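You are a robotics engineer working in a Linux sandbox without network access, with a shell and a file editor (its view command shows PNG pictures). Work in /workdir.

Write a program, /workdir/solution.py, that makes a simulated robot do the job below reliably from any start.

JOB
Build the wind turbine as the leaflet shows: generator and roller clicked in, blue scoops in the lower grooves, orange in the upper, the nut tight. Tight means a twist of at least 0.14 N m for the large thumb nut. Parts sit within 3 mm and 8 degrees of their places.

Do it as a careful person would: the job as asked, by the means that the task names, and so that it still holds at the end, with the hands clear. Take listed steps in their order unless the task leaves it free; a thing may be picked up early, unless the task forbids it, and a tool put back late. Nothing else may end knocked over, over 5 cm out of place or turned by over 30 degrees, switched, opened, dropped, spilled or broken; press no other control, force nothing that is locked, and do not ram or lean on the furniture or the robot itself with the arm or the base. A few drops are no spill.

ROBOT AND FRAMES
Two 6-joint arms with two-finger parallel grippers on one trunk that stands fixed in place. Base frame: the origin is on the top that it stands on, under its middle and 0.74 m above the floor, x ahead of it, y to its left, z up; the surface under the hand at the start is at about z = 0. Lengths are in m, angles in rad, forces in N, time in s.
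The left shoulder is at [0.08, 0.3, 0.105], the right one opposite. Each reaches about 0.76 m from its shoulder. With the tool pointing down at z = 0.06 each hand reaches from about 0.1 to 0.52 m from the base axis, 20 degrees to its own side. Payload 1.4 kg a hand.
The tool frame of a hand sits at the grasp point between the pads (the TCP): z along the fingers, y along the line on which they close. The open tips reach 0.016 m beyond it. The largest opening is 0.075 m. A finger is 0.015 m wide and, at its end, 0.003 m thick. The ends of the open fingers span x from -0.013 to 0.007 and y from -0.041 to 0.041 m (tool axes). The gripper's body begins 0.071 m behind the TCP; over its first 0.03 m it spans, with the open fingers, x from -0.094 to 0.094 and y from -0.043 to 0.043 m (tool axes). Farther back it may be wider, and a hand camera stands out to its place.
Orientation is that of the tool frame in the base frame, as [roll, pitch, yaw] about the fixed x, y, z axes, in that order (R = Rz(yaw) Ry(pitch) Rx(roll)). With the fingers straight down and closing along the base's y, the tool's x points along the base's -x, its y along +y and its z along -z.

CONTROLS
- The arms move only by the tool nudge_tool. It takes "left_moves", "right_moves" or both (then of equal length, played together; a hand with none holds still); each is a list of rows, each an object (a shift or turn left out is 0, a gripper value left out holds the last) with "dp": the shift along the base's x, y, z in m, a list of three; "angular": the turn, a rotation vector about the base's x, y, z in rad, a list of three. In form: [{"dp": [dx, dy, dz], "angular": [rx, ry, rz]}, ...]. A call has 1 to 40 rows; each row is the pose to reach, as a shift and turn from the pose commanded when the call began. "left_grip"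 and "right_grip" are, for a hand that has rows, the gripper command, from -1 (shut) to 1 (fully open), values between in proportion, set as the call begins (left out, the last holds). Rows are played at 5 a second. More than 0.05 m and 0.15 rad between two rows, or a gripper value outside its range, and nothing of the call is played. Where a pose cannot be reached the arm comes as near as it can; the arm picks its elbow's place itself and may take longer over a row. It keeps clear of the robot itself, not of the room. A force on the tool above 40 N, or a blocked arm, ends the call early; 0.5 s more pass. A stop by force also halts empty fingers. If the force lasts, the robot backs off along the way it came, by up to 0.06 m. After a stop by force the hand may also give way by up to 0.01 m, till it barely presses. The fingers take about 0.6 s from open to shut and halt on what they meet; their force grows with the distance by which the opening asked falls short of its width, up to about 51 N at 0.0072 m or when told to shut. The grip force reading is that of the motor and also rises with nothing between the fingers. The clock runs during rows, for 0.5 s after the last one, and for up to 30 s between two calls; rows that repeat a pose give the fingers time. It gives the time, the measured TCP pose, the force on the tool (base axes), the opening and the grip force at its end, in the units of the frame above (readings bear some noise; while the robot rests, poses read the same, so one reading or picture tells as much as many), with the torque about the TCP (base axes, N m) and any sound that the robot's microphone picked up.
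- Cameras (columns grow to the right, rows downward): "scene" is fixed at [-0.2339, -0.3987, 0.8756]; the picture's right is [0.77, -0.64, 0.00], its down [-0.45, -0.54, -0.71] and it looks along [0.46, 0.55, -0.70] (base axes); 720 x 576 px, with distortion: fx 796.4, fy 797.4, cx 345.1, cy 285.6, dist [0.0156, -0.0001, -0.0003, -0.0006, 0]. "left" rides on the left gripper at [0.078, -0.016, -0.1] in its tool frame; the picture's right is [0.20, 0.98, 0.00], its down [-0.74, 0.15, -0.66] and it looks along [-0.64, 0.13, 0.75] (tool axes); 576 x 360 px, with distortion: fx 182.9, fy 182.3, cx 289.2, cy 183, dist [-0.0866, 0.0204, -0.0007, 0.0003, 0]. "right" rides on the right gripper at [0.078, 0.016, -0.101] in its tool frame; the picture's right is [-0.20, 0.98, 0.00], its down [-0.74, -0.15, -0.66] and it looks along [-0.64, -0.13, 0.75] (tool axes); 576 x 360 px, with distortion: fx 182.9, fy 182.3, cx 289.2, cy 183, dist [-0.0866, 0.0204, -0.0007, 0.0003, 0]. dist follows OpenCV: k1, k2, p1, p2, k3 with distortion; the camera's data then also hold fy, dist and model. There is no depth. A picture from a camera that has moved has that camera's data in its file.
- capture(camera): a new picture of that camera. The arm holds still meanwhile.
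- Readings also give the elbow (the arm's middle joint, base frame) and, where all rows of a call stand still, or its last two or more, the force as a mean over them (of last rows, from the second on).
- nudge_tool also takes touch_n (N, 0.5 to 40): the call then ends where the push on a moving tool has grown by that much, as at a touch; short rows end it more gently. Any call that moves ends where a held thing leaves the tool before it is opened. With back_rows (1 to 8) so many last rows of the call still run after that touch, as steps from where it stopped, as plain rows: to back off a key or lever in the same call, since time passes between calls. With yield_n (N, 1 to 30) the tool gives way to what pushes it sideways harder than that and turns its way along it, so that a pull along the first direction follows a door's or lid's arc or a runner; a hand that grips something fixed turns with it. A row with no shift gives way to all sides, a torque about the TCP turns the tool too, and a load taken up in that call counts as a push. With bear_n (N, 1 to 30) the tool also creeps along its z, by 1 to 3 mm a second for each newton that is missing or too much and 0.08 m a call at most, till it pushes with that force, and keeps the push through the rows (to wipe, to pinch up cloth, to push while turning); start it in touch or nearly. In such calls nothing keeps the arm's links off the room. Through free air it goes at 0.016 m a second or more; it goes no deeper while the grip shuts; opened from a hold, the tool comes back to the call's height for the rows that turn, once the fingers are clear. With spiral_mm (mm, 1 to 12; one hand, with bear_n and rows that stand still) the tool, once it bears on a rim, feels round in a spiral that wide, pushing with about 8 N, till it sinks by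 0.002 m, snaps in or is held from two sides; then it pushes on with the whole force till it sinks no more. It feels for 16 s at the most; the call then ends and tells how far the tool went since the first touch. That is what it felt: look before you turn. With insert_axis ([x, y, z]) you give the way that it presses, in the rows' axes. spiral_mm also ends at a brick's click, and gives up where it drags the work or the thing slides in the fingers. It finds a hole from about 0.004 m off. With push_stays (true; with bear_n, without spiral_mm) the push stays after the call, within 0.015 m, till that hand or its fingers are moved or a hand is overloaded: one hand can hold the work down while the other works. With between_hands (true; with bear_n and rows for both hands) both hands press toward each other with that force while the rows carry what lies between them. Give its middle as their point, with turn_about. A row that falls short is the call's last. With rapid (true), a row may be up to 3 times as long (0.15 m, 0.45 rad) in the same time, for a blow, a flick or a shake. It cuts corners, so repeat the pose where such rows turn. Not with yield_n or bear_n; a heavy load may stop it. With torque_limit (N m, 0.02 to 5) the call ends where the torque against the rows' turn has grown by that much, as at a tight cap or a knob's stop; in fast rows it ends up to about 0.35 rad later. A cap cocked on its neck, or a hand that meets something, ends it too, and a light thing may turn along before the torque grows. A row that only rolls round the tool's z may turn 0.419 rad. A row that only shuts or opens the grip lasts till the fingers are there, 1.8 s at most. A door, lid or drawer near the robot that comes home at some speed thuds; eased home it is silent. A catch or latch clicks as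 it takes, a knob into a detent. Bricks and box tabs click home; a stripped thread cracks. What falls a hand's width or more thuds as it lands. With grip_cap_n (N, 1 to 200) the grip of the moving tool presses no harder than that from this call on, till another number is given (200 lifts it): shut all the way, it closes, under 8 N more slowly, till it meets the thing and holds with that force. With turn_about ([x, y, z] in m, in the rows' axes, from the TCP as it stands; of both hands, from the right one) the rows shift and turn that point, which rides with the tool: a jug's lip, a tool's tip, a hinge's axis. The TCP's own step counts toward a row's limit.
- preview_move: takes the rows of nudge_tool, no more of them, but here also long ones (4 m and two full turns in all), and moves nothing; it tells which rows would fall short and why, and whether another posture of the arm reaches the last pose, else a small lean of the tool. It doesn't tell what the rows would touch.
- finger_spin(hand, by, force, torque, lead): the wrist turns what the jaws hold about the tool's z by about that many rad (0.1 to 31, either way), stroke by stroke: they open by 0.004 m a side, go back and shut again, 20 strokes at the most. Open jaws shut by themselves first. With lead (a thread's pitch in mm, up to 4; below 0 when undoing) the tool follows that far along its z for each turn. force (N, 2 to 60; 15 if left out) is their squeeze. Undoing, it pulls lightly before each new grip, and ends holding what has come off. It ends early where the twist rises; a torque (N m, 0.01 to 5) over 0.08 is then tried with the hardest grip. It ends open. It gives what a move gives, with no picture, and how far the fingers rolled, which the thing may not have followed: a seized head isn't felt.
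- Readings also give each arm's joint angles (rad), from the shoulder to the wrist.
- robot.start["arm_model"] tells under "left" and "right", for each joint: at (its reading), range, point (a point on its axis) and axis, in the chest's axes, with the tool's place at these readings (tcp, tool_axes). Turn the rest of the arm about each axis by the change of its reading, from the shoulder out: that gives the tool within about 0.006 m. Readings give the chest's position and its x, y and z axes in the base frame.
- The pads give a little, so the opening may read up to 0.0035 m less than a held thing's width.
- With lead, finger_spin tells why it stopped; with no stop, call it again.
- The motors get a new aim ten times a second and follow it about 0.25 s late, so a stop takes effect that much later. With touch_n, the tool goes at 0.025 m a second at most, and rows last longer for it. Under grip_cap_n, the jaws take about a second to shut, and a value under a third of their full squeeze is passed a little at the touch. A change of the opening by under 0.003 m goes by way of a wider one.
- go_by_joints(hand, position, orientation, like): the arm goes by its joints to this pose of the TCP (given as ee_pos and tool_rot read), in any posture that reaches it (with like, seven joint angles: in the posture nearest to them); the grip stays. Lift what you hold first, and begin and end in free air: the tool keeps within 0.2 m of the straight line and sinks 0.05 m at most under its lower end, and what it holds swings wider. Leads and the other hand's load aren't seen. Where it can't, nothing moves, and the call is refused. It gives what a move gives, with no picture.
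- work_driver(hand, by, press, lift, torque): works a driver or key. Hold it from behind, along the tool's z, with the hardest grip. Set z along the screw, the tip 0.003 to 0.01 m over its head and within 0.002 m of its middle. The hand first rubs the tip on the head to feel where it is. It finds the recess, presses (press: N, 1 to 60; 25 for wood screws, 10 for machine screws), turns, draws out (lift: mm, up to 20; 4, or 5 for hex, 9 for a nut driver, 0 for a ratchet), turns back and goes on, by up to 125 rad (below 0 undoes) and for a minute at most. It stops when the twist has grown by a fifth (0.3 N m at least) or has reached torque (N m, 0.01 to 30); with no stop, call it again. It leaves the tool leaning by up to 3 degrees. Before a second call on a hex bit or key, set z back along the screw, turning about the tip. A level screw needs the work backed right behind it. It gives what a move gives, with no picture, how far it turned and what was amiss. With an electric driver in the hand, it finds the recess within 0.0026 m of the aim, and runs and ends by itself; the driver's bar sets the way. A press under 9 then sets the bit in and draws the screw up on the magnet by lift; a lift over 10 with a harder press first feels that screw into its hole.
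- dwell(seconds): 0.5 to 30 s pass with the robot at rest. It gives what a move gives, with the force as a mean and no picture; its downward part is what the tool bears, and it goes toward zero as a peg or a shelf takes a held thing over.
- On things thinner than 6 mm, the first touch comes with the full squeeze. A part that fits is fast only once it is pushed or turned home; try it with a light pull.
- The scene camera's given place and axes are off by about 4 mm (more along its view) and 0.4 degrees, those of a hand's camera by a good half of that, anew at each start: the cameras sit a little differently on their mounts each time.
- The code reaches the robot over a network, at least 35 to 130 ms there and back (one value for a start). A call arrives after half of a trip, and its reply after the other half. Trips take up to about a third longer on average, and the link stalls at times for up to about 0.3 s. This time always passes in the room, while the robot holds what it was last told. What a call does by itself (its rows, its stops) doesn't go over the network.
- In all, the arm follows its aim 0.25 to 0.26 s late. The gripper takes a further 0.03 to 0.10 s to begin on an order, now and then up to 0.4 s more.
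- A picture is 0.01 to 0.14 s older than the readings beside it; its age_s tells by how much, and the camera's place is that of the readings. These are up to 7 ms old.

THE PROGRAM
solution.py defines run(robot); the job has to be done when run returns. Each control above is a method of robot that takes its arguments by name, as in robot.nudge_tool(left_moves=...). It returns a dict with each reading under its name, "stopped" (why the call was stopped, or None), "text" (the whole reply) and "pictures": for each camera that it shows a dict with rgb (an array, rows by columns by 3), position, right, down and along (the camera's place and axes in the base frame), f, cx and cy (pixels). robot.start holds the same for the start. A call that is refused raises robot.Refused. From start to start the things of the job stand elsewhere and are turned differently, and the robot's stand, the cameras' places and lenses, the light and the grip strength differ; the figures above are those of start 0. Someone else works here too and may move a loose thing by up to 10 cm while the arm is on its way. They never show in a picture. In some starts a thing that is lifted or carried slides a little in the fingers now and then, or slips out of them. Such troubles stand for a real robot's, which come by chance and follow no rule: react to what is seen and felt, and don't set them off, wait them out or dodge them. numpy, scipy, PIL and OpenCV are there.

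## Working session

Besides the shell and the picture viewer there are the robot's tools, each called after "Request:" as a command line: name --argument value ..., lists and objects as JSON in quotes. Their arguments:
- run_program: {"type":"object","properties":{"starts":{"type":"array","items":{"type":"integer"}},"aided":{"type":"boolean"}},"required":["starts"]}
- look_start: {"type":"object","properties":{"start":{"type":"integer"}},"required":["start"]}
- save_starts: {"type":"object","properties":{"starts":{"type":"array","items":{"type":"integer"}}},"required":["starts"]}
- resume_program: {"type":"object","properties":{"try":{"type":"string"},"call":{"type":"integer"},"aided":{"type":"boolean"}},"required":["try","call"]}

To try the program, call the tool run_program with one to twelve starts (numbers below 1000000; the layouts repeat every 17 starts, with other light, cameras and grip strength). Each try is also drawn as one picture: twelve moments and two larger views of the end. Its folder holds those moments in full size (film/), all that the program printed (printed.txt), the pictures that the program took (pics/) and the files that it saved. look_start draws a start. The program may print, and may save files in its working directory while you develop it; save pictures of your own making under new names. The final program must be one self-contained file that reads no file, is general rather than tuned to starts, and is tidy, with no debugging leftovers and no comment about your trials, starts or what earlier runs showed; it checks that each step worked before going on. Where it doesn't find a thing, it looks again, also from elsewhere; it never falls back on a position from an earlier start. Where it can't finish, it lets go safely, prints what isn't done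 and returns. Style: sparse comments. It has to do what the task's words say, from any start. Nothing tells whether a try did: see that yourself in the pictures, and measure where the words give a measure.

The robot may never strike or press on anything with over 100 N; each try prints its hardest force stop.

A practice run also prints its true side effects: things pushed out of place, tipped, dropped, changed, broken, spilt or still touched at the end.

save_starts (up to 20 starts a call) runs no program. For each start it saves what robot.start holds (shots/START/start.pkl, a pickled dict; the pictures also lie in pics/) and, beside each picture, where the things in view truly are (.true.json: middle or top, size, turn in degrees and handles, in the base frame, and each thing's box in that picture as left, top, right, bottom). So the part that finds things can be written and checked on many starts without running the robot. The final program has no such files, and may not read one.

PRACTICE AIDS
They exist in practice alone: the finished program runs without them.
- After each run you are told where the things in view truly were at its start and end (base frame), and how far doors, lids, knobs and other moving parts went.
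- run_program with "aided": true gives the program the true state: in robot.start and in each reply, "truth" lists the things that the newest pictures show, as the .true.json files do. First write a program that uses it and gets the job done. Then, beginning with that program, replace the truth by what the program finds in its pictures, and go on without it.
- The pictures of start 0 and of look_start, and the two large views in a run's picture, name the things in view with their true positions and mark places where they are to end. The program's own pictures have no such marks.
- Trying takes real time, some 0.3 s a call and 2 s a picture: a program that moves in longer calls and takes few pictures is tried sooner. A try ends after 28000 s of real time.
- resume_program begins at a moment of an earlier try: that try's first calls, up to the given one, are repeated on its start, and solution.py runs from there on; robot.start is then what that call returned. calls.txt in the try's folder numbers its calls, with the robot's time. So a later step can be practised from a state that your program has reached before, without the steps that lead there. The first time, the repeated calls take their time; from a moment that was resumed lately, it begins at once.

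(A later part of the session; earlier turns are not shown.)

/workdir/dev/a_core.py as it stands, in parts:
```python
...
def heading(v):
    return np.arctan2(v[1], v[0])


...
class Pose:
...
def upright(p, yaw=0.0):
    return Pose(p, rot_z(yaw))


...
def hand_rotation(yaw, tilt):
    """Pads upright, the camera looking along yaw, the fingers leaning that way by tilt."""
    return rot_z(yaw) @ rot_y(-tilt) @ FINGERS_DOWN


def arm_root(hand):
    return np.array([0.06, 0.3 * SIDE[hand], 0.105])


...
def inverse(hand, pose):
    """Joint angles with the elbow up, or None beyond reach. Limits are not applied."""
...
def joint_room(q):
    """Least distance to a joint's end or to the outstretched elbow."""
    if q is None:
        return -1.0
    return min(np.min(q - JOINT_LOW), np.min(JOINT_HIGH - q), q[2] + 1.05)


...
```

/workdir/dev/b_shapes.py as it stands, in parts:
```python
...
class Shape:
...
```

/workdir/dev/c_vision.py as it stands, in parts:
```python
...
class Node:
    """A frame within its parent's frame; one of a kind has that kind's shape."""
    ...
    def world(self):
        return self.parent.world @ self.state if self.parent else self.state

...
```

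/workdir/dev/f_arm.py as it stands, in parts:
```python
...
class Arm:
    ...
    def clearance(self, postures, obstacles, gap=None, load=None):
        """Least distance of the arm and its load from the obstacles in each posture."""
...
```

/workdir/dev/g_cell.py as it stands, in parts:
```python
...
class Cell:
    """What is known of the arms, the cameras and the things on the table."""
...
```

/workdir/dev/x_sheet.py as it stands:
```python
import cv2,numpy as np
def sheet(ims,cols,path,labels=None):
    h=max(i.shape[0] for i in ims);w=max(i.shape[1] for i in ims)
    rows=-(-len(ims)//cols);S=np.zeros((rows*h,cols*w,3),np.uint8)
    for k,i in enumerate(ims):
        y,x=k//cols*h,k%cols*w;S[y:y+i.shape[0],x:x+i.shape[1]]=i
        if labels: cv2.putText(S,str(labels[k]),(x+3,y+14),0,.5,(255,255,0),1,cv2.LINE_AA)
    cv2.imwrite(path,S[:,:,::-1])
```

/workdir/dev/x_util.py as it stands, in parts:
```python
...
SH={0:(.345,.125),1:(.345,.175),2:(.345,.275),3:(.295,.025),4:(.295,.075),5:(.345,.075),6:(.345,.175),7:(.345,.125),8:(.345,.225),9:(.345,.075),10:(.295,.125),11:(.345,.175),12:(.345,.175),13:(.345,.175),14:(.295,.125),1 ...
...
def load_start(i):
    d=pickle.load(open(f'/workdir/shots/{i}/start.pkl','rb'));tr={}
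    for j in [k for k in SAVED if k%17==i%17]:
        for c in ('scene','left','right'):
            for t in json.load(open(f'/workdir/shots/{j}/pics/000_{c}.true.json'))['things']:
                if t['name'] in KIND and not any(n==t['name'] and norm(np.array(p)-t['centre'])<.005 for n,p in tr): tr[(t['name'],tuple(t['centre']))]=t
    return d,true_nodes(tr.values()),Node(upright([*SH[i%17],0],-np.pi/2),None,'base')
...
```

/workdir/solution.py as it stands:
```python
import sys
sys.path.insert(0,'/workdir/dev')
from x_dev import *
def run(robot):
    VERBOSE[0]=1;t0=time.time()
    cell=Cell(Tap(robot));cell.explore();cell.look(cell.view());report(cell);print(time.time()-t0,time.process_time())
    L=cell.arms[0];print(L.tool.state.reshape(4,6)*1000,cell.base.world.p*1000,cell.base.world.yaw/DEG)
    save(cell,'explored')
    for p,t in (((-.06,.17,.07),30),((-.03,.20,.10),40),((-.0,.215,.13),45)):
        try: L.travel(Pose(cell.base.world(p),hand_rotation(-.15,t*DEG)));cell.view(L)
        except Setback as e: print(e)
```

```bash
cd /workdir; cat dev/f_arm.py dev/g_cell.py
```

```text
from e_find import *


# ------------------------------------------------------------- moving arms

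class Setback(Exception):
    """A step did not work out."""


STIFFNESS = np.array([80, 80, 80, 10, 10, 10])
WIDEST = 0.075


class Arm:
    def __init__(self, cell, hand):
        self.cell, self.hand, self.held, self.calibrated, self.surveys = cell, hand, None, False, 0
        self.aim = self.reading = self.pose_in(cell.robot.start)
        self.tool = Tool(hand, inverse(hand, self.reading))
        self.camera = Node(camera_mount(hand), self.tool)
        self.fingers = [Node(Pose(), self.tool, kind) for kind in ('finger+', 'finger-')]
        self.palm, self.links, self.fittings = Node(Pose(), self.tool, 'palm'), Node(Pose()), Node(Pose(), self.tool)
        cell.belief.assume(self.tool, np.diag(Tool.VARIANCE)).assume(self.camera, doubt(1.8, 2, 0.25, 0.25))
        self.read(cell.robot.start)

    def pose_in(self, reply):
        return Pose(reply[self.hand + '_ee_pos'], Rotation.from_euler('xyz', reply[self.hand + '_tool_rot']).as_matrix())

    def read(self, reply):
        self.reading, self.gap = self.pose_in(reply), reply[self.hand + '_finger_gap']
        self.force, self.torque = (np.array(reply[self.hand + key]) for key in ('_contact_force', '_wrist_torque'))
        self.cell.belief.fade(self.tool, self.tool.follow(inverse(self.hand, self.reading)), Tool.VARIANCE)
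        for finger, side in zip(self.fingers, (1, -1)):
            finger.state = Pose((0, side * self.gap / 2, 0))
        self.links.state, self.links.shape = self.tool.seat, Shape(Balls(*link_balls(self.hand, self.tool.angles)))
        centres, radii = hand_balls(self.hand, round(self.gap / MM))
        behind = centres[:, 2] < -0.06
        self.fittings.shape = Shape(Balls(centres[behind], radii[behind] + 5 * MM))

    def play(self, aims, gap=None, **options):
        """Sends the aims as rows; gives the last reply."""
        if gap is not None:
            options[self.hand + '_grip'] = float(np.clip(2 * gap / WIDEST - 1, -1, 1))
        for first in range(0, len(aims), 40):
            steps = [aim.minus(self.aim) for aim in aims[first:first + 40]]
            options[self.hand + '_moves'] = [{'dp': s[:3].tolist(), 'angular': s[3:].tolist()} for s in steps]
            reply = self.cell.take(self.cell.robot.nudge_tool(**options))
            self.aim = self.reading if reply['stopped'] else self.aim.plus(steps[-1])
            if reply['stopped']:
                break
        return reply

    def settle(self):
        """Gives the robot the present aim as an absolute pose, so that both count shifts from the same one."""
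        self.cell.take(self.cell.robot.go_by_joints(hand=self.hand, position=self.aim.p.tolist(),
                                                    orientation=Rotation.from_matrix(self.aim.R).as_euler('xyz').tolist()))

    def ramp(self, aim, speed, start=None):
        """Aims along a straight line."""
        start = start or self.aim
        step = aim.minus(start)
        rows = int(max(norm(step[:3]) / (0.2 * speed), norm(step[3:]) / 0.1)) + 1
        return [start.plus(step * (i + 1) / rows) for i in range(rows)]

    def grip(self, gap, force=200):
        self.play([self.aim] * 4, gap, grip_cap_n=force)

    def aim_for(self, pose):
        angles = self.tool.angles_for(pose)
        if self.tool.room(angles) < -0.02:
            raise Setback('a pose is out of reach')
        return self.tool.reading_at(angles)

    def slide(self, pose, speed=0.06, rest=1):
        aim = self.aim_for(pose)
        return self.play(self.ramp(aim, speed) + [aim] * rest)

    def rise(self):
        """Straight up over everything, leaning outward as the wrist demands."""
        pose, across = self.tool.world, self.tool.axes[1]
        lean = 0.5 + self.tool.angles[1:4].sum()
        self.slide(pose.plus(np.r_[max(0.265 - pose.p[2], 0) * UP, -max(lean, 0) * across]), 0.12)

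    def trim(self, pose, speed=0.02):
        """A short move that allows for the way in which the tool trails its aim."""
        lag = np.clip(self.aim.minus(self.reading), -LAG_LIMIT, LAG_LIMIT)
        aim = self.aim_for(pose).plus(lag)
        return self.play(self.ramp(aim, speed) + [aim])

    def pushing(self, aim, force, point):
        """The aim with which the soft joints, held at the given aim, put this force on a point."""
        q = inverse(self.hand, aim)
        lever = jacobian(self.hand, self.tool.angles, self.tool.seat.local(point))[:3]
        return forward(self.hand, q + lever.T @ force / STIFFNESS)[0]

    def clearance(self, postures, obstacles, gap=None, load=None):
        """Least distance of the arm and its load from the obstacles in each posture."""
        hand, radii = hand_balls(self.hand, round((self.gap if gap is None else gap) / MM))
        if load is not None:
            hand, radii = np.vstack([hand, load]), np.r_[radii, np.zeros(len(load))]
        centres, own = [], []
        for angles in postures:
            links, link_radii = link_balls(self.hand, angles)
            balls = forward(self.hand, angles)[0](hand)
            own.append(np.min(Balls(links[:7], link_radii[:7] - 0.01).distance(balls) - radii))
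            centres.append(np.vstack([links[3:], balls]))
        radii = np.tile(np.r_[link_radii[3:], radii], len(postures))
        centres = self.tool.seat(np.vstack(centres))
        distance = centres[:, 2] + np.where(radii < 5 * MM, 0.012, 0)
        for thing in obstacles:
            near = np.flatnonzero(norm(centres - thing.world(thing.shape.middle)) < thing.shape.size + radii + 0.05)
            for solid in thing.shape.solids if len(near) else ():
                distance[near] = np.minimum(distance[near], solid.distance(thing.world.local(centres[near])))
        return np.minimum((distance - radii).reshape(len(postures), -1).min(1), own)

    def posture(self, bearing, reach, height, tilt, swivel=0.0):
        spot = arm_root(self.hand) * (1, 1, 0) + polar(bearing, reach, height)
        return inverse(self.hand, Pose(spot, hand_rotation(bearing, tilt) @ rot_z(-swivel)))

    def route(self, goal):
        """Postures that lead to the goal clear of everything known."""
        start, obstacles = self.tool.angles, self.cell.obstacles(self)
        load = self.held.state(skin(self.held.kind)) if self.held else None
        ends = [self.tool.pose_at(angles) for angles in (start, goal)]
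        at_ends = self.clearance([start, goal], obstacles, load=load)
        sides = []
        for angles, pose in zip((start, goal), ends):
            lifted = [self.tool.angles_for(pose.raised(dz)) for dz in (0.03, 0.07, 0.12)]
            lifted += [self.tool.angles_for(pose.shifted(polar(a, 0.07, 0.03))) for a in np.arange(8) * np.pi / 4]
            lifted += [self.posture(angles[0], *stop, angles[5] * share) for stop in STOPS for share in (0, 1)]
            sides.append([q for q in lifted if self.tool.room(q) > 0.02])
        stops = [start, goal] + sides[0] + sides[1]
        lengths = cdist(stops * JOINT_WEIGHTS, stops * JOINT_WEIGHTS) + 0.03
        for margin in (0.025, 0.012) if self.calibrated else (0.05, 0.03):
            costs, clear = lengths.copy(), set()
            while True:
                before = dijkstra(costs, indices=1, return_predecessors=True)[1]
                if before[0] < 0:
                    break
                path = [0]
                while path[-1] != 1:
                    path.append(before[path[-1]])
                for i, j in set(zip(path, path[1:])) - clear:
                    between = np.linspace(stops[i], stops[j], int(lengths[i, j] / 0.008))
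                    spots = np.array([self.tool.pose_at(angles).p for angles in between])
                    eased = [room - 2 * MM + 0.1 * np.maximum(norm(spots - end.p) - 0.03, 0) for room, end in zip(np.minimum(at_ends, 0.7 * at_ends), ends)]
                    if np.any(self.clearance(between, obstacles, load=load) < np.minimum(margin, np.minimum(*eased))):
                        costs[i, j] = costs[j, i] = np.inf
                        break
                    clear.add((i, j))
                else:
                    return [stops[i] for i in path]
        raise Setback('there is no free way for the arm')

    def travel(self, goal):
        """Goes to a pose or posture by a free way."""
        goal = self.tool.angles_for(goal) if isinstance(goal, Pose) else goal
        if self.tool.room(goal) < 0:
            raise Setback('a pose is out of reach')
        path = self.route(goal)
        aims = self.ramp(self.tool.reading_at(path[0]), 0.1)
        for a, b in zip(path, path[1:]):
            for rows in itertools.count(2):
                s = np.linspace(0, 1, rows + 1)
                leg = [forward(self.hand, a + (b - a) * t)[0] for t in s - 0.08 * np.sin(2 * np.pi * s)]
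                steps = np.array([later.minus(earlier) for earlier, later in zip(leg, leg[1:])])
                if norm(steps[:, :3]).max() < 0.04 and norm(steps[:, 3:]).max() < 0.135:
                    break
            aims += [self.tool.reading_at(a + (b - a) * t) for t in (s - 0.08 * np.sin(2 * np.pi * s))[1:]]
        reply = self.play(aims + aims[-1:] * 3)
        if reply['stopped'] or norm(self.tool.world.p - self.tool.pose_at(goal).p) > 0.025:
            raise Setback(f'the arm stopped short ({reply["stopped"]})')


LAG_LIMIT = np.repeat([5 * MM, 1.5 * DEG], 3)
JOINT_WEIGHTS = np.array([0.35, 0.35, 0.3, 0.22, 0.2, 0.2])
STOPS = ((0.2, 0.14, 0.1), (0.24, 0.27, 0.5), (0.36, 0.28, 0.55), (0.33, 0.15, 0.25))


@functools.lru_cache(maxsize=None)
def skin(kind):
    """Points on a part's outer edges."""
    return np.vstack([polar(solid.arc(8 * MM), solid.radius, z)
                      for solid in SHAPES[kind].solids[:2] for z in (solid.z0, solid.z1)])
from f_arm import *


# ------------------------------------------------------------ the workplace

KIT = {'disc': 1, 'blue': 3, 'orange': 3, 'plate': 2, 'wheel': 1, 'generator': 1, 'nut': 1, 'roller': 1, 'bearing': 1}
GOOD_MATCH = 0.5


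class Cell:
    """What is known of the arms, the cameras and the things on the table."""

    def __init__(self, robot):
        self.robot, self.belief = robot, Belief()
        self.scene_camera = Node(camera_pose(robot.start['pictures']['scene']))
        self.belief.assume(self.scene_camera, doubt(3.5, 4.5, 0.3, 0.3))
        self.arms = [Arm(self, hand) for hand in SIDE]
        self.fixtures, self.bounds = [Node(Pose(), None, 'trunk')], []
        self.base, self.loose, self.fitted = None, [], []

    def take(self, reply):
        for arm in self.arms:
            arm.read(reply)
        return reply

    def things(self):
        return [self.base] * bool(self.base) + self.fitted + self.loose + [arm.held for arm in self.arms if arm.held]

    def obstacles(self, arm):
        others = [node for other in self.arms if other is not arm for node in (other.links, other.fittings, *other.fingers)]
        return self.fixtures + self.bounds + others + [thing for thing in self.things() if thing is not arm.held]

    def scene(self, view):
        """All that may show in a view."""
        bodies = [node for arm in self.arms for node in (arm.links, arm.palm, *arm.fingers)]
        return self.fixtures + self.things() + bodies + [a.fittings for a in self.arms if a.camera is not view.node]

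    def view(self, arm=None):
        name = arm.hand if arm else 'scene'
        return View(self.robot.capture(camera=name)['pictures'][name], arm.camera if arm else self.scene_camera)

    def update(self, views, reaches=(5, 3, 2)):
        """Brings the belief in line with the views; gives the outlines, and the things that are not where expected."""
        things, before = self.things(), self.belief.snapshot()
        outlines = self.belief.fit([(view, things, self.scene(view)) for view in views], reaches)
        odd = []
        for thing in things:
            found, count = matched(outlines, thing)
            if count >= 10 and found < 0.45 * count:
                odd.append(thing)
        if odd:
            self.belief.restore(before)
            kept = [thing for thing in things if thing not in odd]
            outlines = self.belief.fit([(view, kept, self.scene(view)) for view in views], reaches)
        for part in self.loose:
            self.belief.loosen(part, doubt(0.15, 0, 0, 0.5))
        return outlines, odd

    def look(self, *views, reaches=(5, 3, 2)):
        """Updates the belief, gives up loose parts that have gone, and seeks the missing ones."""
        outlines, odd = self.update(views, reaches)
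        self.loose = [part for part in self.loose if part not in odd]
        for view in views:
            self.seek(view)
        return outlines

    def missing(self, kind):
        return KIT[kind] - sum(thing.kind == kind for thing in self.things())

    def seek(self, view):
        low, high = (-0.03, self.base.world.p[1] - 0.45), (0.75, self.base.world.p[1] + 0.48)
        if view.node is not self.scene_camera:
            below = view.node.parent.world.p[:2]
            low, high = np.maximum(low, below - 0.3), np.minimum(high, below + 0.3)
        for kind in KIT:
            while self.missing(kind) and np.all(np.subtract(high, low) > 0.05):
                score, part = find(view, kind, self.scene(view), low, high)
                if score < GOOD_MATCH or score < 0.8 and overlaps(part, self.bounds):
                    break
                self.add_loose(part, view)

    def add_loose(self, part, view):
        self.belief.forget_all_but(self.things(), KIT)
        self.loose.append(part)
        self.belief.assume(part, doubt(10, yaw=20)).fit([(view, [part], self.scene(view))], (2,))

    def find_base(self, view):
        score, base = find(view, 'base', self.scene(view), (0.1, -0.6), (0.65, 0.75))
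        if score > 0.35:
            self.base = base
            self.fixtures.append(Node(Pose(), base, 'leaflets'))
            self.bounds = [Node(Pose(), base, kind) for kind in ('wall', 'other kit')]
            self.belief.assume(base, doubt(10, yaw=5)).fit([(view, [base], self.scene(view))], (4, 2))
            self.seek(view)

    def calibrate(self, arm, view):
        """The first match of a hand's view, which may be off by several degrees."""
        self.belief.fit([(view, arm.fingers, [arm.palm, *arm.fingers])], (6, 3, 2))
        before, results = self.belief.snapshot(), []
        for wrist in [(0, 0, 0), *itertools.product((-0.04, 0.04), repeat=3)]:
            guess = np.zeros(len(self.belief.cov))
            guess[self.belief.slots[arm.tool]][3:6] = wrist
            outlines = self.belief.fit([(view, self.things(), self.scene(view))], (20, 10, 5, 3), guess)
            found, count = matched(outlines)
            agreeing = sum(o.count >= 15 and o.found > 0.7 * o.count for o in outlines)
            results.append((found / max(count, 1) * (agreeing >= 2), self.belief.snapshot()))
            self.belief.restore(before)
            if results[-1][0] > 0.75:
                break
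        share, best = max(results, key=lambda result: result[0])
        if share > 0.6:
            self.belief.restore(best)
            arm.calibrated = True

    def lookouts(self, arm):
        """Postures from which the hand's camera sees the table, those that face the base first."""
        facing = heading(self.base.world.p - arm_root(arm.hand))
        for reach, height, tilt in ((0.2, 0.15, 0.1), (0.34, 0.15, 0.15), (0.27, 0.25, 0.45)):
            for turn in (0, -0.6, 0.6, -1.1, 1.1):
                posture = arm.posture(facing + turn * SIDE[arm.hand], reach, height, tilt, 0.4 * turn)
                if arm.tool.room(posture) > 0.02 and arm.clearance([posture], self.obstacles(arm))[0] > (0.02 if arm.calibrated else 0.04):
                    yield posture

    def survey(self, arm, done):
        for posture in self.lookouts(arm):
            if done():
                return
            try:
                arm.travel(posture)
            except Setback:
                continue
            self.look(self.view())
            view = self.view(arm)
            if not arm.calibrated:
                self.calibrate(arm, view)
            if arm.calibrated:
                self.look(view, reaches=(10, 5, 3, 2))
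                arm.surveys += 1

    def park(self, arm):
        arm.travel(arm.posture(1.2 * SIDE[arm.hand], 0.26, 0.2, 0.3))

    def complete(self):
        return not any(self.missing(kind) for kind in KIT)

    def explore(self):
        for arm in self.arms:
            arm.rise()
            arm.settle()
        self.find_base(self.view())
        for arm, turn in itertools.product(self.arms, (-0.5, 0.4)):
            if not self.base:
                arm.travel(arm.posture(turn * SIDE[arm.hand], 0.26, 0.3, 0.6))
                self.find_base(self.view())
        if not self.base:
            raise Setback('the base is not in sight')
        self.arms.sort(key=lambda arm: norm(self.base.world.p - arm_root(arm.hand)))
        builder, helper = self.arms
        self.park(helper)
        self.look(self.view())
        self.survey(builder, lambda: builder.surveys >= 3 and self.complete())
```

```bash
cd /workdir; cat dev/e_find.py dev/x_dev.py dev/x_fake.py
```

```text
from d_body import *


# ----------------------------------------------------------- finding parts

SCOOPS = ('blue', 'orange')
HUES = {'pine': (163, 210, 0.2), 'green': (135, 170, 0.35), 'blue': (230, 280, 0.33), 'orange': (41, 64, 0.45),
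        'yellow': (64, 95, 0.45), 'red': (10, 42, 0.45), 'slate': (205, 295, 0.08)}
# Per kind: the paint that gives it away, that patch's height, and a radius within and one beyond it (mm).
PATCHES = {'base': ('pine', 13, 40, 100), 'disc': ('green', 3, 45, 60), 'plate': ('white', 3, 47, 57),
           'wheel': ('yellow', 9, 19, 31), 'blue': ('blue', 26, 6, 44), 'orange': ('orange', 26, 6, 44),
           'generator': ('slate', 13, 10, 31), 'nut': ('black', 8, 11, 26), 'roller': ('red', 6, 4, 16),
           'bearing': ('black', 8, 7.5, 11)}
CELL = 0.0015


def paint_map(view, paint):
    """How much each pixel looks like the paint; against the table, it stands out by about 1."""
    light, a, b = cv2.split(cv2.GaussianBlur(view.image, (0, 0), 0.7))
    light = np.maximum(light, 0) + 6
    saturation = np.hypot(a, b) / light
    if paint not in HUES:
        return np.log(light * (1 + saturation)) / -0.7 if paint == 'black' else np.log(light) / 0.22 - 4 * saturation
    low, high, least = HUES[paint]
    if paint == 'slate':
        saturation = np.minimum(saturation, 0.5 - saturation)
    hue = np.degrees(np.arctan2(b, a)) % 360
    return np.clip(np.minimum(hue - low, high - hue) / 4 + 0.5, 0, 1) * np.clip(saturation / least - 0.5, 0, 1)


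def table_grid(low, high, z):
    x, y = np.meshgrid(np.arange(low[0], high[0], CELL), np.arange(low[1], high[1], CELL), indexing='ij')
    return np.stack([x, y, np.full_like(x, z)], -1)


def in_sight(view, scene, points):
    flat = points.reshape(-1, 3)
    sight = flat - view.node.world.p
    free = cast(scene, view.node.world.p, unit(sight))[0] > norm(sight)
    return (free & view.inside(view.project(flat))).reshape(points.shape[:-1])


def bare(view, scene, grid):
    """Where on a grid nothing known covers the picture."""
    coarse, eye = grid[2::4, 2::4], view.node.world.p
    empty = np.isinf(cast(scene, eye, unit(coarse.reshape(-1, 3) - eye))[0]).reshape(coarse.shape[:2])
    return (cv2.resize(np.float32(empty), grid.shape[1::-1]) > 0.6) & view.inside(view.project(grid))


def patch_places(view, paints, kind, scene, low, high):
    """Places between two corners where a patch like the kind's shows, the likeliest first."""
    _, z, within, beyond = PATCHES[kind]
    grid = table_grid(np.subtract(low, beyond * MM), np.add(high, beyond * MM), z * MM)
    values = np.where(bare(view, scene, grid), sample(paints, view.project(grid)), np.float32('nan'))
    score = np.zeros_like(values)
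    for way in polar(np.arange(20) * np.pi / 10, MM / CELL)[:, :2]:
        inner, outer = (np.roll(values, np.round(r * way).astype(int), (0, 1)) for r in (within, beyond))
        score += np.nan_to_num(np.clip(inner - outer, -0.6, 0.6)) / 12
    score = cv2.GaussianBlur(score, (0, 0), 1) * np.all((grid[..., :2] >= low) & (grid[..., :2] <= high), axis=-1)
    while score.max() > 0.12:
        place = grid[np.unravel_index(score.argmax(), score.shape)]
        score[norm(grid - place) < max(0.6 * beyond, 12) * MM] = 0
        yield place * (1, 1, 0)


def stencil(view, thing, margin):
    """A grid of pixels round the thing, with the thing's depth and its softened patch on it."""
    middle = thing.world(thing.shape.middle)
    reach = (thing.shape.size + margin) / view.scale(middle)
    steps = np.linspace(-reach, reach, 48)
    pixels = view.project(middle) + np.stack(np.meshgrid(steps, steps), -1)
    depth, paint = (x.reshape(48, 48) for x in cast([thing], view.node.world.p, view.rays(pixels)))
    patch = np.float32(paint == PAINT[PATCHES[thing.kind][0]])
    return pixels, depth, cv2.GaussianBlur(patch, (0, 0), max(24 / reach, 0.5))


def slide_into_place(view, paints, thing):
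    """Shifts the thing on the table to where its patch matches best; gives the match."""
    pixels, _, patch = stencil(view, thing, 20 * MM)
    template = np.float32(1.15 * patch - cv2.GaussianBlur(patch, (0, 0), 2))
    match = cv2.filter2D(sample(paints, pixels) - 0.5, -1, template, borderType=cv2.BORDER_REPLICATE)[12:37, 12:37]
    row, column = np.unravel_index(match.argmax(), match.shape)
    middle, eye = thing.world(thing.shape.middle), view.node.world.p
    ray = view.rays(view.project(middle) + pixels[row + 12, column + 12] - pixels[24, 24])[0]
    thing.state = thing.state.shifted(eye + ray * (middle - eye)[2] / ray[2] - middle)
    return match.max()


def likeness(view, paints, thing, scene):
    """How well the thing's patch shows where it should, from 0 to 1; None if it is mostly hidden."""
    pixels, depth, patch = stencil(view, thing, 2 * MM)
    other = cast(scene, view.node.world.p, view.rays(pixels))[0].reshape(depth.shape)
    near = cv2.dilate(np.uint8(np.isfinite(depth)), np.ones((7, 7))) > 0
    if thing.kind == 'bearing':
        heights = view.node.world.p[2] + depth * view.rays(pixels)[:, 2].reshape(depth.shape)
        near = heights > thing.world.p[2] + thing.shape.height - MM
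    shown = near & view.inside(pixels) & (depth <= other)
    least = {'black': 0.75, 'pine': 0.25}.get(PATCHES[thing.kind][0], 0.45)
    if patch[shown].sum() <= least * patch.sum() or patch[shown].std() < 0.1:
        return None
    (own, shared), (_, seen) = np.cov(patch[shown], sample(paints, pixels)[shown])
    return np.clip(shared / own / 0.7, 0, 1) * max(shared, 0) / np.sqrt(own * seen + 1e-12)


def groove_yaw(view, plate, scene):
    """The turn of a plate at which its grooves lie on the darkest lines."""
    arc = np.linspace(0.1, np.pi - 0.1, 14)
    lines = GROOVE.p + polar(arc, np.array([[17.0], [14.3], [19.7]]) * MM, GROOVE_DEPTH)
    yaws = np.arange(0, 360, 2) * DEG
    points = np.array([upright(plate.world.p, yaw)(lines) for yaw in yaws])
    light = sample(view.image, view.project(points))[..., 0]
    darker = np.clip(light[:, 1:].min(1) - light[:, 0], -10, 30) * in_sight(view, scene, points[:, 0] + 2 * MM * UP)
    return yaws[darker.sum(1).reshape(3, -1).sum(0).argmax()]


def overlaps(thing, scene):
    if thing.kind == 'base':
        return False
    body = thing.shape.solids[0]
    foot = thing.world(polar(body.arc(MM), body.radius - MM, 2.7 * MM))
    return any(other.shape.solids[0].distance(other.world.local(foot)).min() < 0.5 * MM for other in scene)


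def match_at(view, paints, kind, place, scene):
    """The best match (score, thing) for a thing of this kind that stands near a place."""
    tries = [Node(upright(place, -np.pi / 2), None, kind)]
    if kind in SCOOPS:
        tries = [Node(upright(place - polar(yaw, 0.008), yaw), None, kind) for yaw in np.arange(0, 360, 20) * DEG]
    if PATCHES[kind][0] in HUES:
        tries.sort(key=lambda thing: -slide_into_place(view, paints, thing))
    matches = []
    for thing in tries[:3]:
        sighting = [(view, [thing], scene + [thing])]
        Belief().assume(thing, doubt(6, yaw=15)).fit(sighting, (np.clip(min(thing.shape.radius / 4, 5 * MM) / view.scale(place), 2, 9),))
        if kind == 'plate':
            thing.state = upright(thing.state.p, groove_yaw(view, thing, scene + [thing]))
        found, count = matched(Belief().assume(thing, doubt(6, yaw=15)).fit(sighting, (3, 2)))
        alike = 0 if overlaps(thing, scene) else likeness(view, paints, thing, scene) or 0
        matches.append((alike * found / max(count, 10), thing))
    return max(matches, key=lambda match: match[0])


def find(view, kind, scene, low, high):
    """The best match (score, thing) for a thing that stands between two corners and is not yet in the scene."""
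    paints, best = paint_map(view, PATCHES[kind][0]), (0.0, None)
    for place in itertools.islice(patch_places(view, paints, kind, scene, low, high), 8):
        best = max(best, match_at(view, paints, kind, place, scene), key=lambda match: match[0])
        if best[0] > 0.85:
            break
    return best
import os
os.environ['OPENBLAS_NUM_THREADS']='1'
from x_util import *
import g_cell
from g_cell import *
class Tap:
    def __init__(s,robot,n=0): s.r=robot;s.start=robot.start;s.Refused=robot.Refused;s.n=n;s.t=robot.start.get('time',0);s.truth=robot.start.get('truth') or [];s.last=robot.start
    def __getattr__(s,name):
        if name.startswith('_') or name=='r': raise AttributeError(name)
        def call(**k):
            s.n+=1;r=getattr(s.r,name)(**k);s.t=r.get('time',s.t)
            if name=='capture': s.truth=(s.truth if s.prev=='capture' else [])+(r.get('truth') or [])
            else: s.last=r
            s.prev=name
            extra=[l for l in r['text'].split('\n') if l and not l.startswith(('time','left_','right_','chest','left joints','right joints'))] if name!='capture' else []
            if extra: print(f'  [{s.n} t{s.t}]',' | '.join(extra)[:300])
            return r
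        return call
    prev=''
def err(cell,t):
    c=[x for x in cell.robot.truth if KIND.get(x['name'])==t.kind]
    if not c: return None
    mid=t.world((.009*(t.kind in SCOOPS),0,t.shape.height/2))
    x=min(c,key=lambda x:norm(mid-x['centre']))
    if norm(mid-x['centre'])>.03 and len(c)<KIT[t.kind]: return None
    e=list(((mid-x['centre'])*1000).round(1))
    if t.kind in('plate',)+SCOOPS: e.append(round(wrap(t.world.yaw-true_pose(x).yaw,2*np.pi/(3 if t.kind=='plate' else 1))/DEG,1))
    return '('+' '.join(f'{v:g}' for v in e)+(f' tilt {x["tilt"]}/{t.world.lean/DEG:.1f}' if x['tilt'] or t.world.lean>.01 else '')+')'
_update=Cell.update
VERBOSE=[0]
def update(self,views,reaches=(5,3,2)):
    t0=time.time();o,odd=_update(self,views,reaches);r=self.robot
    for v in views: cv2.imwrite(f'v{r.n:04d}_{"s" if v.node is self.scene_camera else "h"}.jpg',overlay(v,o,2)[...,::-1] if v.node is self.scene_camera else overlay(v,o,2)[::-1,::-1,::-1])
    if odd or VERBOSE[0]: print(f'  [{r.n} t{r.t}] look',matched(o),f'{time.time()-t0:.1f}s','ODD' if odd else '',*[f'{t.kind}{err(self,t)}' for t in odd])
    return o,odd
Cell.update=update
_add=Cell.add_loose
def add_loose(self,part,view):
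    _add(self,part,view);print(f'  [{self.robot.n}] found',part.kind,(part.world.p[:2]*1000).round(),err(self,part))
Cell.add_loose=add_loose
def save(job,tag):
    cell=getattr(job,'cell',job);r=cell.robot;cell.robot=None
    pickle.dump((job,r.n),open(f'state_{tag}.pkl','wb'));cell.robot=r;print(f'SAVED {tag} at call {r.n} t{r.t}')
def load(robot,path):
    job,n=pickle.load(open('/workdir/runs/'+path+'.pkl','rb'));cell=getattr(job,'cell',job);cell.robot=Tap(robot,n)
    for t in cell.things()+cell.fixtures+cell.bounds: t.shape=SHAPES[t.kind]
    return job
def report(cell): print('errors',*[f'{t.kind}{err(cell,t)}' for t in cell.things()[1:]])
"""Kinematic stand-in for the robot, to debug program logic offline."""
from x_dev import *
RGB=np.array(list(COLOURS.values()),np.float32)
WIDTH={'generator':28,'roller':14,'bearing':22,'wheel':56,'plate':18,'blue':2,'orange':2,'disc':18,'nut':30}
class Fake:
    class Refused(Exception): pass
    def __init__(s,i):
        s.start,s.parts,s.base=load_start(i);s.t=0;s.rng=np.random.default_rng(i);s.twin=Cell(s);s.arms={a.hand:a for a in s.twin.arms}
        s.twin.base=s.base;s.twin.loose=s.parts;s.twin.fixtures.append(Node(Pose(),s.base,'leaflets'));s.turn=0
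        for k in KIT:
            while s.twin.missing(k):
                p=s.base.world.p+[s.rng.uniform(-.2,.12),s.rng.uniform(-.3,.35),0]
                if all(norm(p-t.world.p)>t.shape.radius+SHAPES[k].radius+.025 for t in s.twin.things()) and norm(p[:2]-(.06,.3))>.18: s.parts.append(Node(Pose(p),None,k))
        s.pose={h:a.reading for h,a in s.arms.items()};s.cmd=dict(s.pose);s.gap={h:.075 for h in SIDE};s.held={h:None for h in SIDE}
        for a in s.arms.values(): a.tool.correct(s.rng.normal(size=24)*np.sqrt(Tool.VARIANCE)*.6,0)
        s.pics=dict(s.start['pictures']);s.start=dict(s.start,pictures={c:s.capture(c)['pictures'][c] for c in s.pics},truth=s.truth())
    def truth(s):
        N={v:k for k,v in KIND.items()}
        return [dict(name=N[t.kind],centre=t.world((.009*(t.kind in SCOOPS),0,t.shape.height/2)).tolist(),yaw=t.world.yaw/DEG-90*(t.kind in SCOOPS),tilt=round(t.world.lean/DEG),foot_top_z=[t.world.p[2],0]) for t in s.parts]
    def capture(s,camera):
        node=s.twin.scene_camera if camera=='scene' else s.arms[camera].camera;pic=s.pics[camera];v=View(pic,node);h,w=pic['rgb'].shape[:2]
        if 'rays' not in pic: pic['rays']=v.rays(np.stack(np.meshgrid(np.arange(w),np.arange(h)),-1).astype(float))@node.world.R
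        im=RGB[cast(s.twin.scene(v),node.world.p,pic['rays']@node.world.R.T)[1]].reshape(h,w,3)
        return dict(pictures={camera:dict(pic,rgb=cv2.GaussianBlur(im,(0,0),.8).astype(np.uint8))},text='',truth=s.truth())
    def reply(s):
        r=dict(time=round(s.t,1),stopped=None,text='')
        for h,P in s.pose.items(): r.update({h+'_ee_pos':P.p.tolist(),h+'_tool_rot':Rotation.from_matrix(P.R).as_euler('xyz').tolist(),h+'_finger_gap':s.gap[h],h+'_contact_force':[0,0,0],h+'_wrist_torque':[0,0,0],h+'_grip_force':0})
        return s.twin.take(r)
    def floor(s,t):
        if norm((t.world.p-s.base.world.p)[:2])>.045: return 0
        return dict(generator=16,roller=43,bearing=36,wheel=44,plate=57+56*any(x.kind=='plate' and x is not t and x.world.p[2]>.03 for x in s.parts),blue=60,orange=116,disc=169,nut=183)[t.kind]*MM
    def go_by_joints(s,hand,position,orientation): s.pose[hand]=s.cmd[hand]=Pose(position,Rotation.from_euler('xyz',orientation).as_matrix());return s.reply()
    def dwell(s,seconds): s.t+=seconds;return s.reply()
    def nudge_tool(s,**k):
        for h,a in s.arms.items():
            rows=k.get(h+'_moves')
            if not rows: continue
            st=np.array([[0]*6]+[r['dp']+r['angular'] for r in rows]);ps=[s.cmd[h].plus(x) for x in st];d=np.array([b.minus(c) for c,b in zip(ps,ps[1:])])
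            assert len(rows)<=40 and norm(d[:,:3]).max()<=.05 and norm(d[:,3:]).max()<=.15,d
            g=k.get(h+'_grip');t=s.held[h]
            if g is not None:
                g=.0375*(g+1)
                if t and g>s.gap[h]:
                    W=t.world;z=s.floor(t);t.parent=None;t.state=upright((*W.p[:2],z),W.yaw);s.held[h]=t=None;print(f'   (fake: fell {(W.p[2]-z)*1000:.0f} mm)')
                elif not t:
                    for x in s.parts:
                        if g<WIDTH[x.kind]*MM<s.gap[h] and min(q.distance(x.world.local(a.tool.world([(0.003,0,.012)])))[0] for q in x.shape.solids)<.003:
                            x.state=a.tool.world.inv()@x.world;x.parent=a.tool;s.held[h]=t=x;s.gap[h]=WIDTH[x.kind]*MM-.0005;break
                if not t: s.gap[h]=g
            s.pose[h]=s.cmd[h]=ps[-1];s.t+=.2*len(rows)+.5
            if t:
                s.reply();s.pose[h]=s.pose[h].raised(max(0,s.floor(t)-t.world.p[2]))
        return s.reply()
```

```bash
cd /workdir; cat dev/x_util.py tmp/fake.py; ls runs runs/011_start2 runs/011_start2/film; cat runs/011_start2/printed.txt; cat runs/011_start2/calls.txt | cut -c1-150
```

```text
import sys,pickle,time
sys.path.insert(0,'/workdir/dev')
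from c_vision import *
from x_sheet import sheet
np.set_printoptions(precision=2,suppress=True,linewidth=200)
KIND={'ball bearing':'bearing','drive wheel':'wheel','rotor plate':'plate','blue scoop':'blue','orange scoop':'orange','rotor disc':'disc','generator':'generator','drive roller':'roller','large thumb nut':'nut'}
def true_pose(t):
    k=KIND[t['name']];yaw=t['yaw']*DEG;p=np.array([*t['centre'][:2],t['foot_top_z'][0]])
    if k in('blue','orange'):
        yaw+=np.pi/2;p=p-polar(yaw,.009)
    return upright(p,yaw)
def true_nodes(truth):
    out=[]
    for t in truth:
        if t['name'] in KIND:
            k=KIND[t['name']];out.append(Node(true_pose(t),None,k))
    return out
def read_pose(r,h): return Pose(r[h+'_ee_pos'],Rotation.from_euler('xyz',r[h+'_tool_rot']).as_matrix())
def rgb_of(view): return np.clip(cv2.transform(view.image,np.linalg.inv(OPPONENT)),0,255).astype(np.uint8)
def overlay(view,outlines,z=2,crop=None):
    im=rgb_of(view);x0=y0=0
    if crop is not None:
        x0,y0,x1,y1=[int(v) for v in crop];x0=max(x0,0);y0=max(y0,0);im=im[y0:y1,x0:x1]
    im=cv2.resize(im,None,fx=z,fy=z,interpolation=cv2.INTER_CUBIC)
    for o in outlines:
        if o.view is not view or not o.count: continue
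        miss,w,_=o.misfit(1);pts=o.thing.world(o.points)
        for p,m,ww in zip((view.project(pts)-(x0,y0)+.5)*z-.5,miss,w):
            if abs(p).max()<1e4: cv2.circle(im,(int(p[0]*16),int(p[1]*16)),12,(0,255,0) if abs(m)<1 and ww>0 else (255,0,255),-1,cv2.LINE_AA,4)
    return im

def masked(view,scene,im=None):
    im=rgb_of(view) if im is None else im
    h,w=im.shape[:2];px=np.stack(np.meshgrid(np.arange(w),np.arange(h)),-1).reshape(-1,2).astype(float)
    m=(cast(scene,view.node.world.p,view.rays(px))[1].reshape(h,w)==PAINT['unknown']).astype(np.uint8)
    im[cv2.morphologyEx(m,cv2.MORPH_GRADIENT,np.ones((2,2)))>0]=(255,255,0);return im
import json
SH={0:(.345,.125),1:(.345,.175),2:(.345,.275),3:(.295,.025),4:(.295,.075),5:(.345,.075),6:(.345,.175),7:(.345,.125),8:(.345,.225),9:(.345,.075),10:(.295,.125),11:(.345,.175),12:(.345,.175),13:(.345,.175),14:(.295,.125),15:(.345,.275),16:(.345,.475)}
SAVED=list(range(34))+[50,67,84]
def load_start(i):
    d=pickle.load(open(f'/workdir/shots/{i}/start.pkl','rb'));tr={}
    for j in [k for k in SAVED if k%17==i%17]:
        for c in ('scene','left','right'):
            for t in json.load(open(f'/workdir/shots/{j}/pics/000_{c}.true.json'))['things']:
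                if t['name'] in KIND and not any(n==t['name'] and norm(np.array(p)-t['centre'])<.005 for n,p in tr): tr[(t['name'],tuple(t['centre']))]=t
    return d,true_nodes(tr.values()),Node(upright([*SH[i%17],0],-np.pi/2),None,'base')
def gripper_nodes(tool,gap): return [Node(Pose((0,s*gap/2,0)),tool,k) for s,k in ((1,'finger+'),(-1,'finger-'),(0,'palm'))]
import sys,os;sys.path.insert(0,'/workdir/dev');sys.path.insert(0,'/workdir');os.chdir('/workdir/tmp/f')
from x_fake import *
import solution
for i in sys.argv[1:]:
    print('=====',i);solution.run(Fake(int(i)))
runs:
002_start5
003_start0
005_start3
006_start3
007_start16
008_start0
009_start0
010_start2
011_start2

runs/011_start2:
calls.txt
film
film.png
pics
printed.txt
solution.py
state_explored.pkl
v0007_s.jpg
v0009_s.jpg
v0010_h.jpg
v0012_s.jpg
v0013_h.jpg
v0015_s.jpg
v0016_h.jpg
v0017_s.jpg

runs/011_start2/film:
00_0s.png
01_5s.png
02_6s.png
03_17s.png
04_23s.png
05_23s.png
06_31s.png
07_31s.png
08_39s.png
09_40s.png
10_49s.png
11_53s.png
  [1 t2.0] left joints allow a turn about the tool's z of: [2.094, -2.094]
  [3 t4.7] right joints allow a turn about the tool's z of: [2.094, -2.094]
  [5] found disc [145. 512.] (-2.5 0.2 0)
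  [5] found blue [243.  99.] (-2.6 0.9 0 -0.2)
  [5] found blue [287. 136.] (-3.1 2.1 -0 1.6)
  [5] found orange [354.   2.] (-2.6 2.5 0 0.2)
  [5] found orange [213. -72.] (-3 3.5 -0 -0.9)
  [5] found orange [177. 194.] (-1.3 3.4 -0 9.8)
  [5] found plate [430. 562.] (0.1 0.4 0 0.5)
  [5] found wheel [301. 449.] (-0.2 1.5 -0.5)
  [5] found generator [386. 424.] (-0.4 1 -0.5)
  [5] found nut [390.  90.] (-2 1.6 -0.7)
  [5] found roller [235. 192.] (-0.4 2.3 -0.1)
  [5] found bearing [451.  50.] (-2 1.8 0)
  [6 t16.8] right joints allow a turn about the tool's z of: [2.094, -2.094]
  [7 t16.8] look (736, 787) 0.2s 
  [8 t22.6] left joints allow a turn about the tool's z of: [1.92, -2.443]
  [9 t22.6] look (655, 693) 0.2s 
  [9] found blue [207. 330.] (1.3 0.3 -0 -1.7)
  [9] found plate [448. 313.] (0.9 0.2 0 -0.1)
  [10 t22.6] look (692, 734) 0.3s 
  [11 t30.7] left joints allow a turn about the tool's z of: [2.443, -1.92]
  [12 t30.7] look (857, 923) 0.4s 
  [13 t30.7] look (809, 856) 0.3s 
  [14 t38.9] left joints allow a turn about the tool's z of: [1.745, -2.618]
  [15 t38.9] look (903, 980) 0.3s 
  [16 t38.9] look (476, 493) 0.2s 
  [17 t38.9] look (905, 980) 0.2s 
errors disc(0.6 -0.3 0) blue(0.2 -0.9 -0 0.2) blue(-0 -0.4 -0 1.1) orange(0.8 -0.4 0 0.5) orange(-0.3 -0.3 -0 0.5) orange(-0.1 0.4 -0 2) plate(0.2 -0.7 0 0.7) wheel(0.1 0.2 -0.5) generator(0 -0.1 -0.5) nut(-0.4 -0.4 -0.7) roller(0.2 0.1 -0.1) bearing(-0.2 -0.3 0) blue(0.7 0.3 -0 0.4) plate(0.8 -0.4 0 0.1)
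35.83780241012573 13.150064918
[[ 0.37  5.71 -0.76  3.2  -0.46  6.96]
 [ 0.    0.01 -0.    0.03 -0.04  0.  ]
 [ 0.17  0.01  0.01  0.27  0.79 -0.29]
 [ 1.91  0.69  0.53  2.33 -8.17 -0.  ]] [345.03 274.82   0.  ] -89.9814431184766
SAVED explored at call 17 t38.9
  [18 t49.2] left joints allow a turn about the tool's z of: [1.745, -2.269]
  [20 t51.0] left joints allow a turn about the tool's z of: [1.92, -2.269]
  [22 t52.8] left joints allow a turn about the tool's z of: [1.92, -2.094]
1 2.0 s nudge_tool
2 2.7 s go_by_joints
3 4.7 s nudge_tool
4 5.5 s go_by_joints
5 5.5 s capture
6 16.8 s nudge_tool
7 16.9 s capture
8 22.6 s nudge_tool
9 22.6 s capture
10 24.3 s capture
11 30.7 s nudge_tool
12 30.8 s capture
13 31.2 s capture
14 38.9 s nudge_tool
15 38.9 s capture
16 39.3 s capture
17 39.5 s capture
18 49.2 s nudge_tool
19 49.2 s capture
20 51.0 s nudge_tool
21 51.1 s capture
22 52.8 s nudge_tool
23 52.9 s capture
```

View /workdir/start0/pics/000_scene.png

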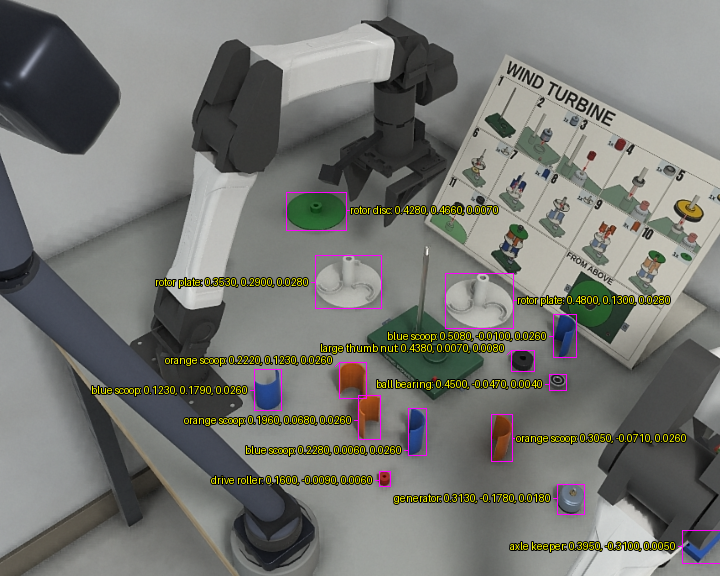

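```bash
cd /workdir; cat > tmp/t20.py <<'E'
import sys;sys.path.insert(0,'/workdir/dev')
from x_dev import *
d,parts,base=load_start(0)
class R: start=d
cell=Cell(R);L=cell.arms[0]
def tool(p,yaw,tilt,tip):
    Rm=hand_rotation(yaw,tilt);return Pose(np.r_[p[:2],tip]-Rm@np.array([np.clip(1+tilt/DEG/7,-3,7),0,16])*MM,Rm)
for xy in sorted(set(SH.values())):
    base=Node(upright([*xy,0],-np.pi/2),None,'base');obs=[base,Node(Pose(),base,'leaflets'),Node(Pose(),None,'trunk')]
    sh=Node(base.state);sh.shape=Shape(base.shape.solids[2])
    b=heading(base.world.p-arm_root('left'))
    for tilt in (-14,-18,-22):
        row=[]
        for dl in (-115,-110,-105,-100,-90,90,100,105,110,115):
            q=inverse('left',tool(xy,b+dl*DEG,tilt*DEG,.205));row.append(joint_room(q)/DEG)
        qs=[inverse('left',tool(xy,b+100*DEG,tilt*DEG,z)) for z in np.arange(.037,.12,.005)]
        print(xy,tilt,np.round(row),'clear',(L.clearance(qs,[sh],.022).min()*1000).round(1))
E
python3 tmp/t20.py
```

```text
(0.295, 0.025) -14 [ -6.  -8. -10. -12. -17. -17. -12. -10.  -8.  -6.] clear 3.1
(0.295, 0.025) -18 [ -3.  -6.  -9. -11. -18. -18. -11.  -9.  -6.  -3.] clear 3.6
(0.295, 0.025) -22 [ -1.  -4.  -8. -11. -18. -18. -11.  -8.  -4.  -1.] clear 4.4
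(0.295, 0.075) -14 [ -4.  -6.  -7.  -9. -13. -13.  -9.  -7.  -6.  -4.] clear 3.1
(0.295, 0.075) -18 [ -2.  -4.  -7.  -9. -13. -13.  -9.  -7.  -4.  -2.] clear 3.6
(0.295, 0.075) -22 [ -1.  -3.  -6.  -8. -14. -14.  -8.  -6.  -3.  -1.] clear 4.4
(0.295, 0.125) -14 [ -4.  -5.  -7.  -8. -11. -11.  -8.  -7.  -5.  -4.] clear 3.1
(0.295, 0.125) -18 [ -3.  -4.  -6.  -8. -12. -12.  -8.  -6.  -4.  -3.] clear 3.6
(0.295, 0.125) -22 [ -1.  -3.  -6.  -8. -12. -12.  -8.  -6.  -3.  -1.] clear 4.4
(0.345, 0.075) -14 [ -6.  -8. -10. -12. -18. -18. -12. -10.  -8.  -6.] clear 3.1
(0.345, 0.075) -18 [ -4.  -6.  -9. -12. -18. -18. -12.  -9.  -6.  -4.] clear 3.6
(0.345, 0.075) -22 [ -2.  -5.  -8. -11. -18. -18. -11.  -8.  -5.  -2.] clear 4.4
(0.345, 0.125) -14 [ -4.  -6.  -8. -10. -14. -14. -10.  -8.  -6.  -4.] clear 3.1
(0.345, 0.125) -18 [ -2.  -5.  -7.  -9. -14. -14.  -9.  -7.  -5.  -2.] clear 3.6
(0.345, 0.125) -22 [ -1.  -3.  -6.  -9. -15. -15.  -9.  -6.  -3.  -1.] clear 4.4
(0.345, 0.175) -14 [ -4.  -5.  -7.  -9. -12. -12.  -9.  -7.  -5.  -4.] clear 3.1
(0.345, 0.175) -18 [ -2.  -4.  -6.  -8. -12. -12.  -8.  -6.  -4.  -2.] clear 3.6
(0.345, 0.175) -22 [ -1.  -3.  -6.  -8. -13. -13.  -8.  -6.  -3.  -1.] clear 4.4
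(0.345, 0.225) -14 [ -4.  -5.  -7.  -8. -11. -11.  -8.  -7.  -5.  -4.] clear 3.1
(0.345, 0.225) -18 [ -2.  -4.  -6.  -8. -12. -12.  -8.  -6.  -4.  -2.] clear 3.6
(0.345, 0.225) -22 [ -1.  -3.  -6.  -8. -12. -12.  -8.  -6.  -3.  -1.] clear 4.4
(0.345, 0.275) -14 [ -4.  -5.  -7.  -8. -11. -11.  -8.  -7.  -5.  -4.] clear 3.1
(0.345, 0.275) -18 [ -3.  -4.  -6.  -8. -11. -11.  -8.  -6.  -4.  -3.] clear 3.6
(0.345, 0.275) -22 [ -2.  -4.  -6.  -8. -12. -12.  -8.  -6.  -4.  -2.] clear 4.4
(0.345, 0.475) -14 [ -4.  -6.  -8. -10. -14. -14. -10.  -8.  -6.  -4.] clear 3.1
(0.345, 0.475) -18 [ -2.  -5.  -7.  -9. -14. -14.  -9.  -7.  -5.  -2.] clear 3.6
(0.345, 0.475) -22 [ -1.  -3.  -6.  -9. -15. -15.  -9.  -6.  -3.  -1.] clear 4.4
```

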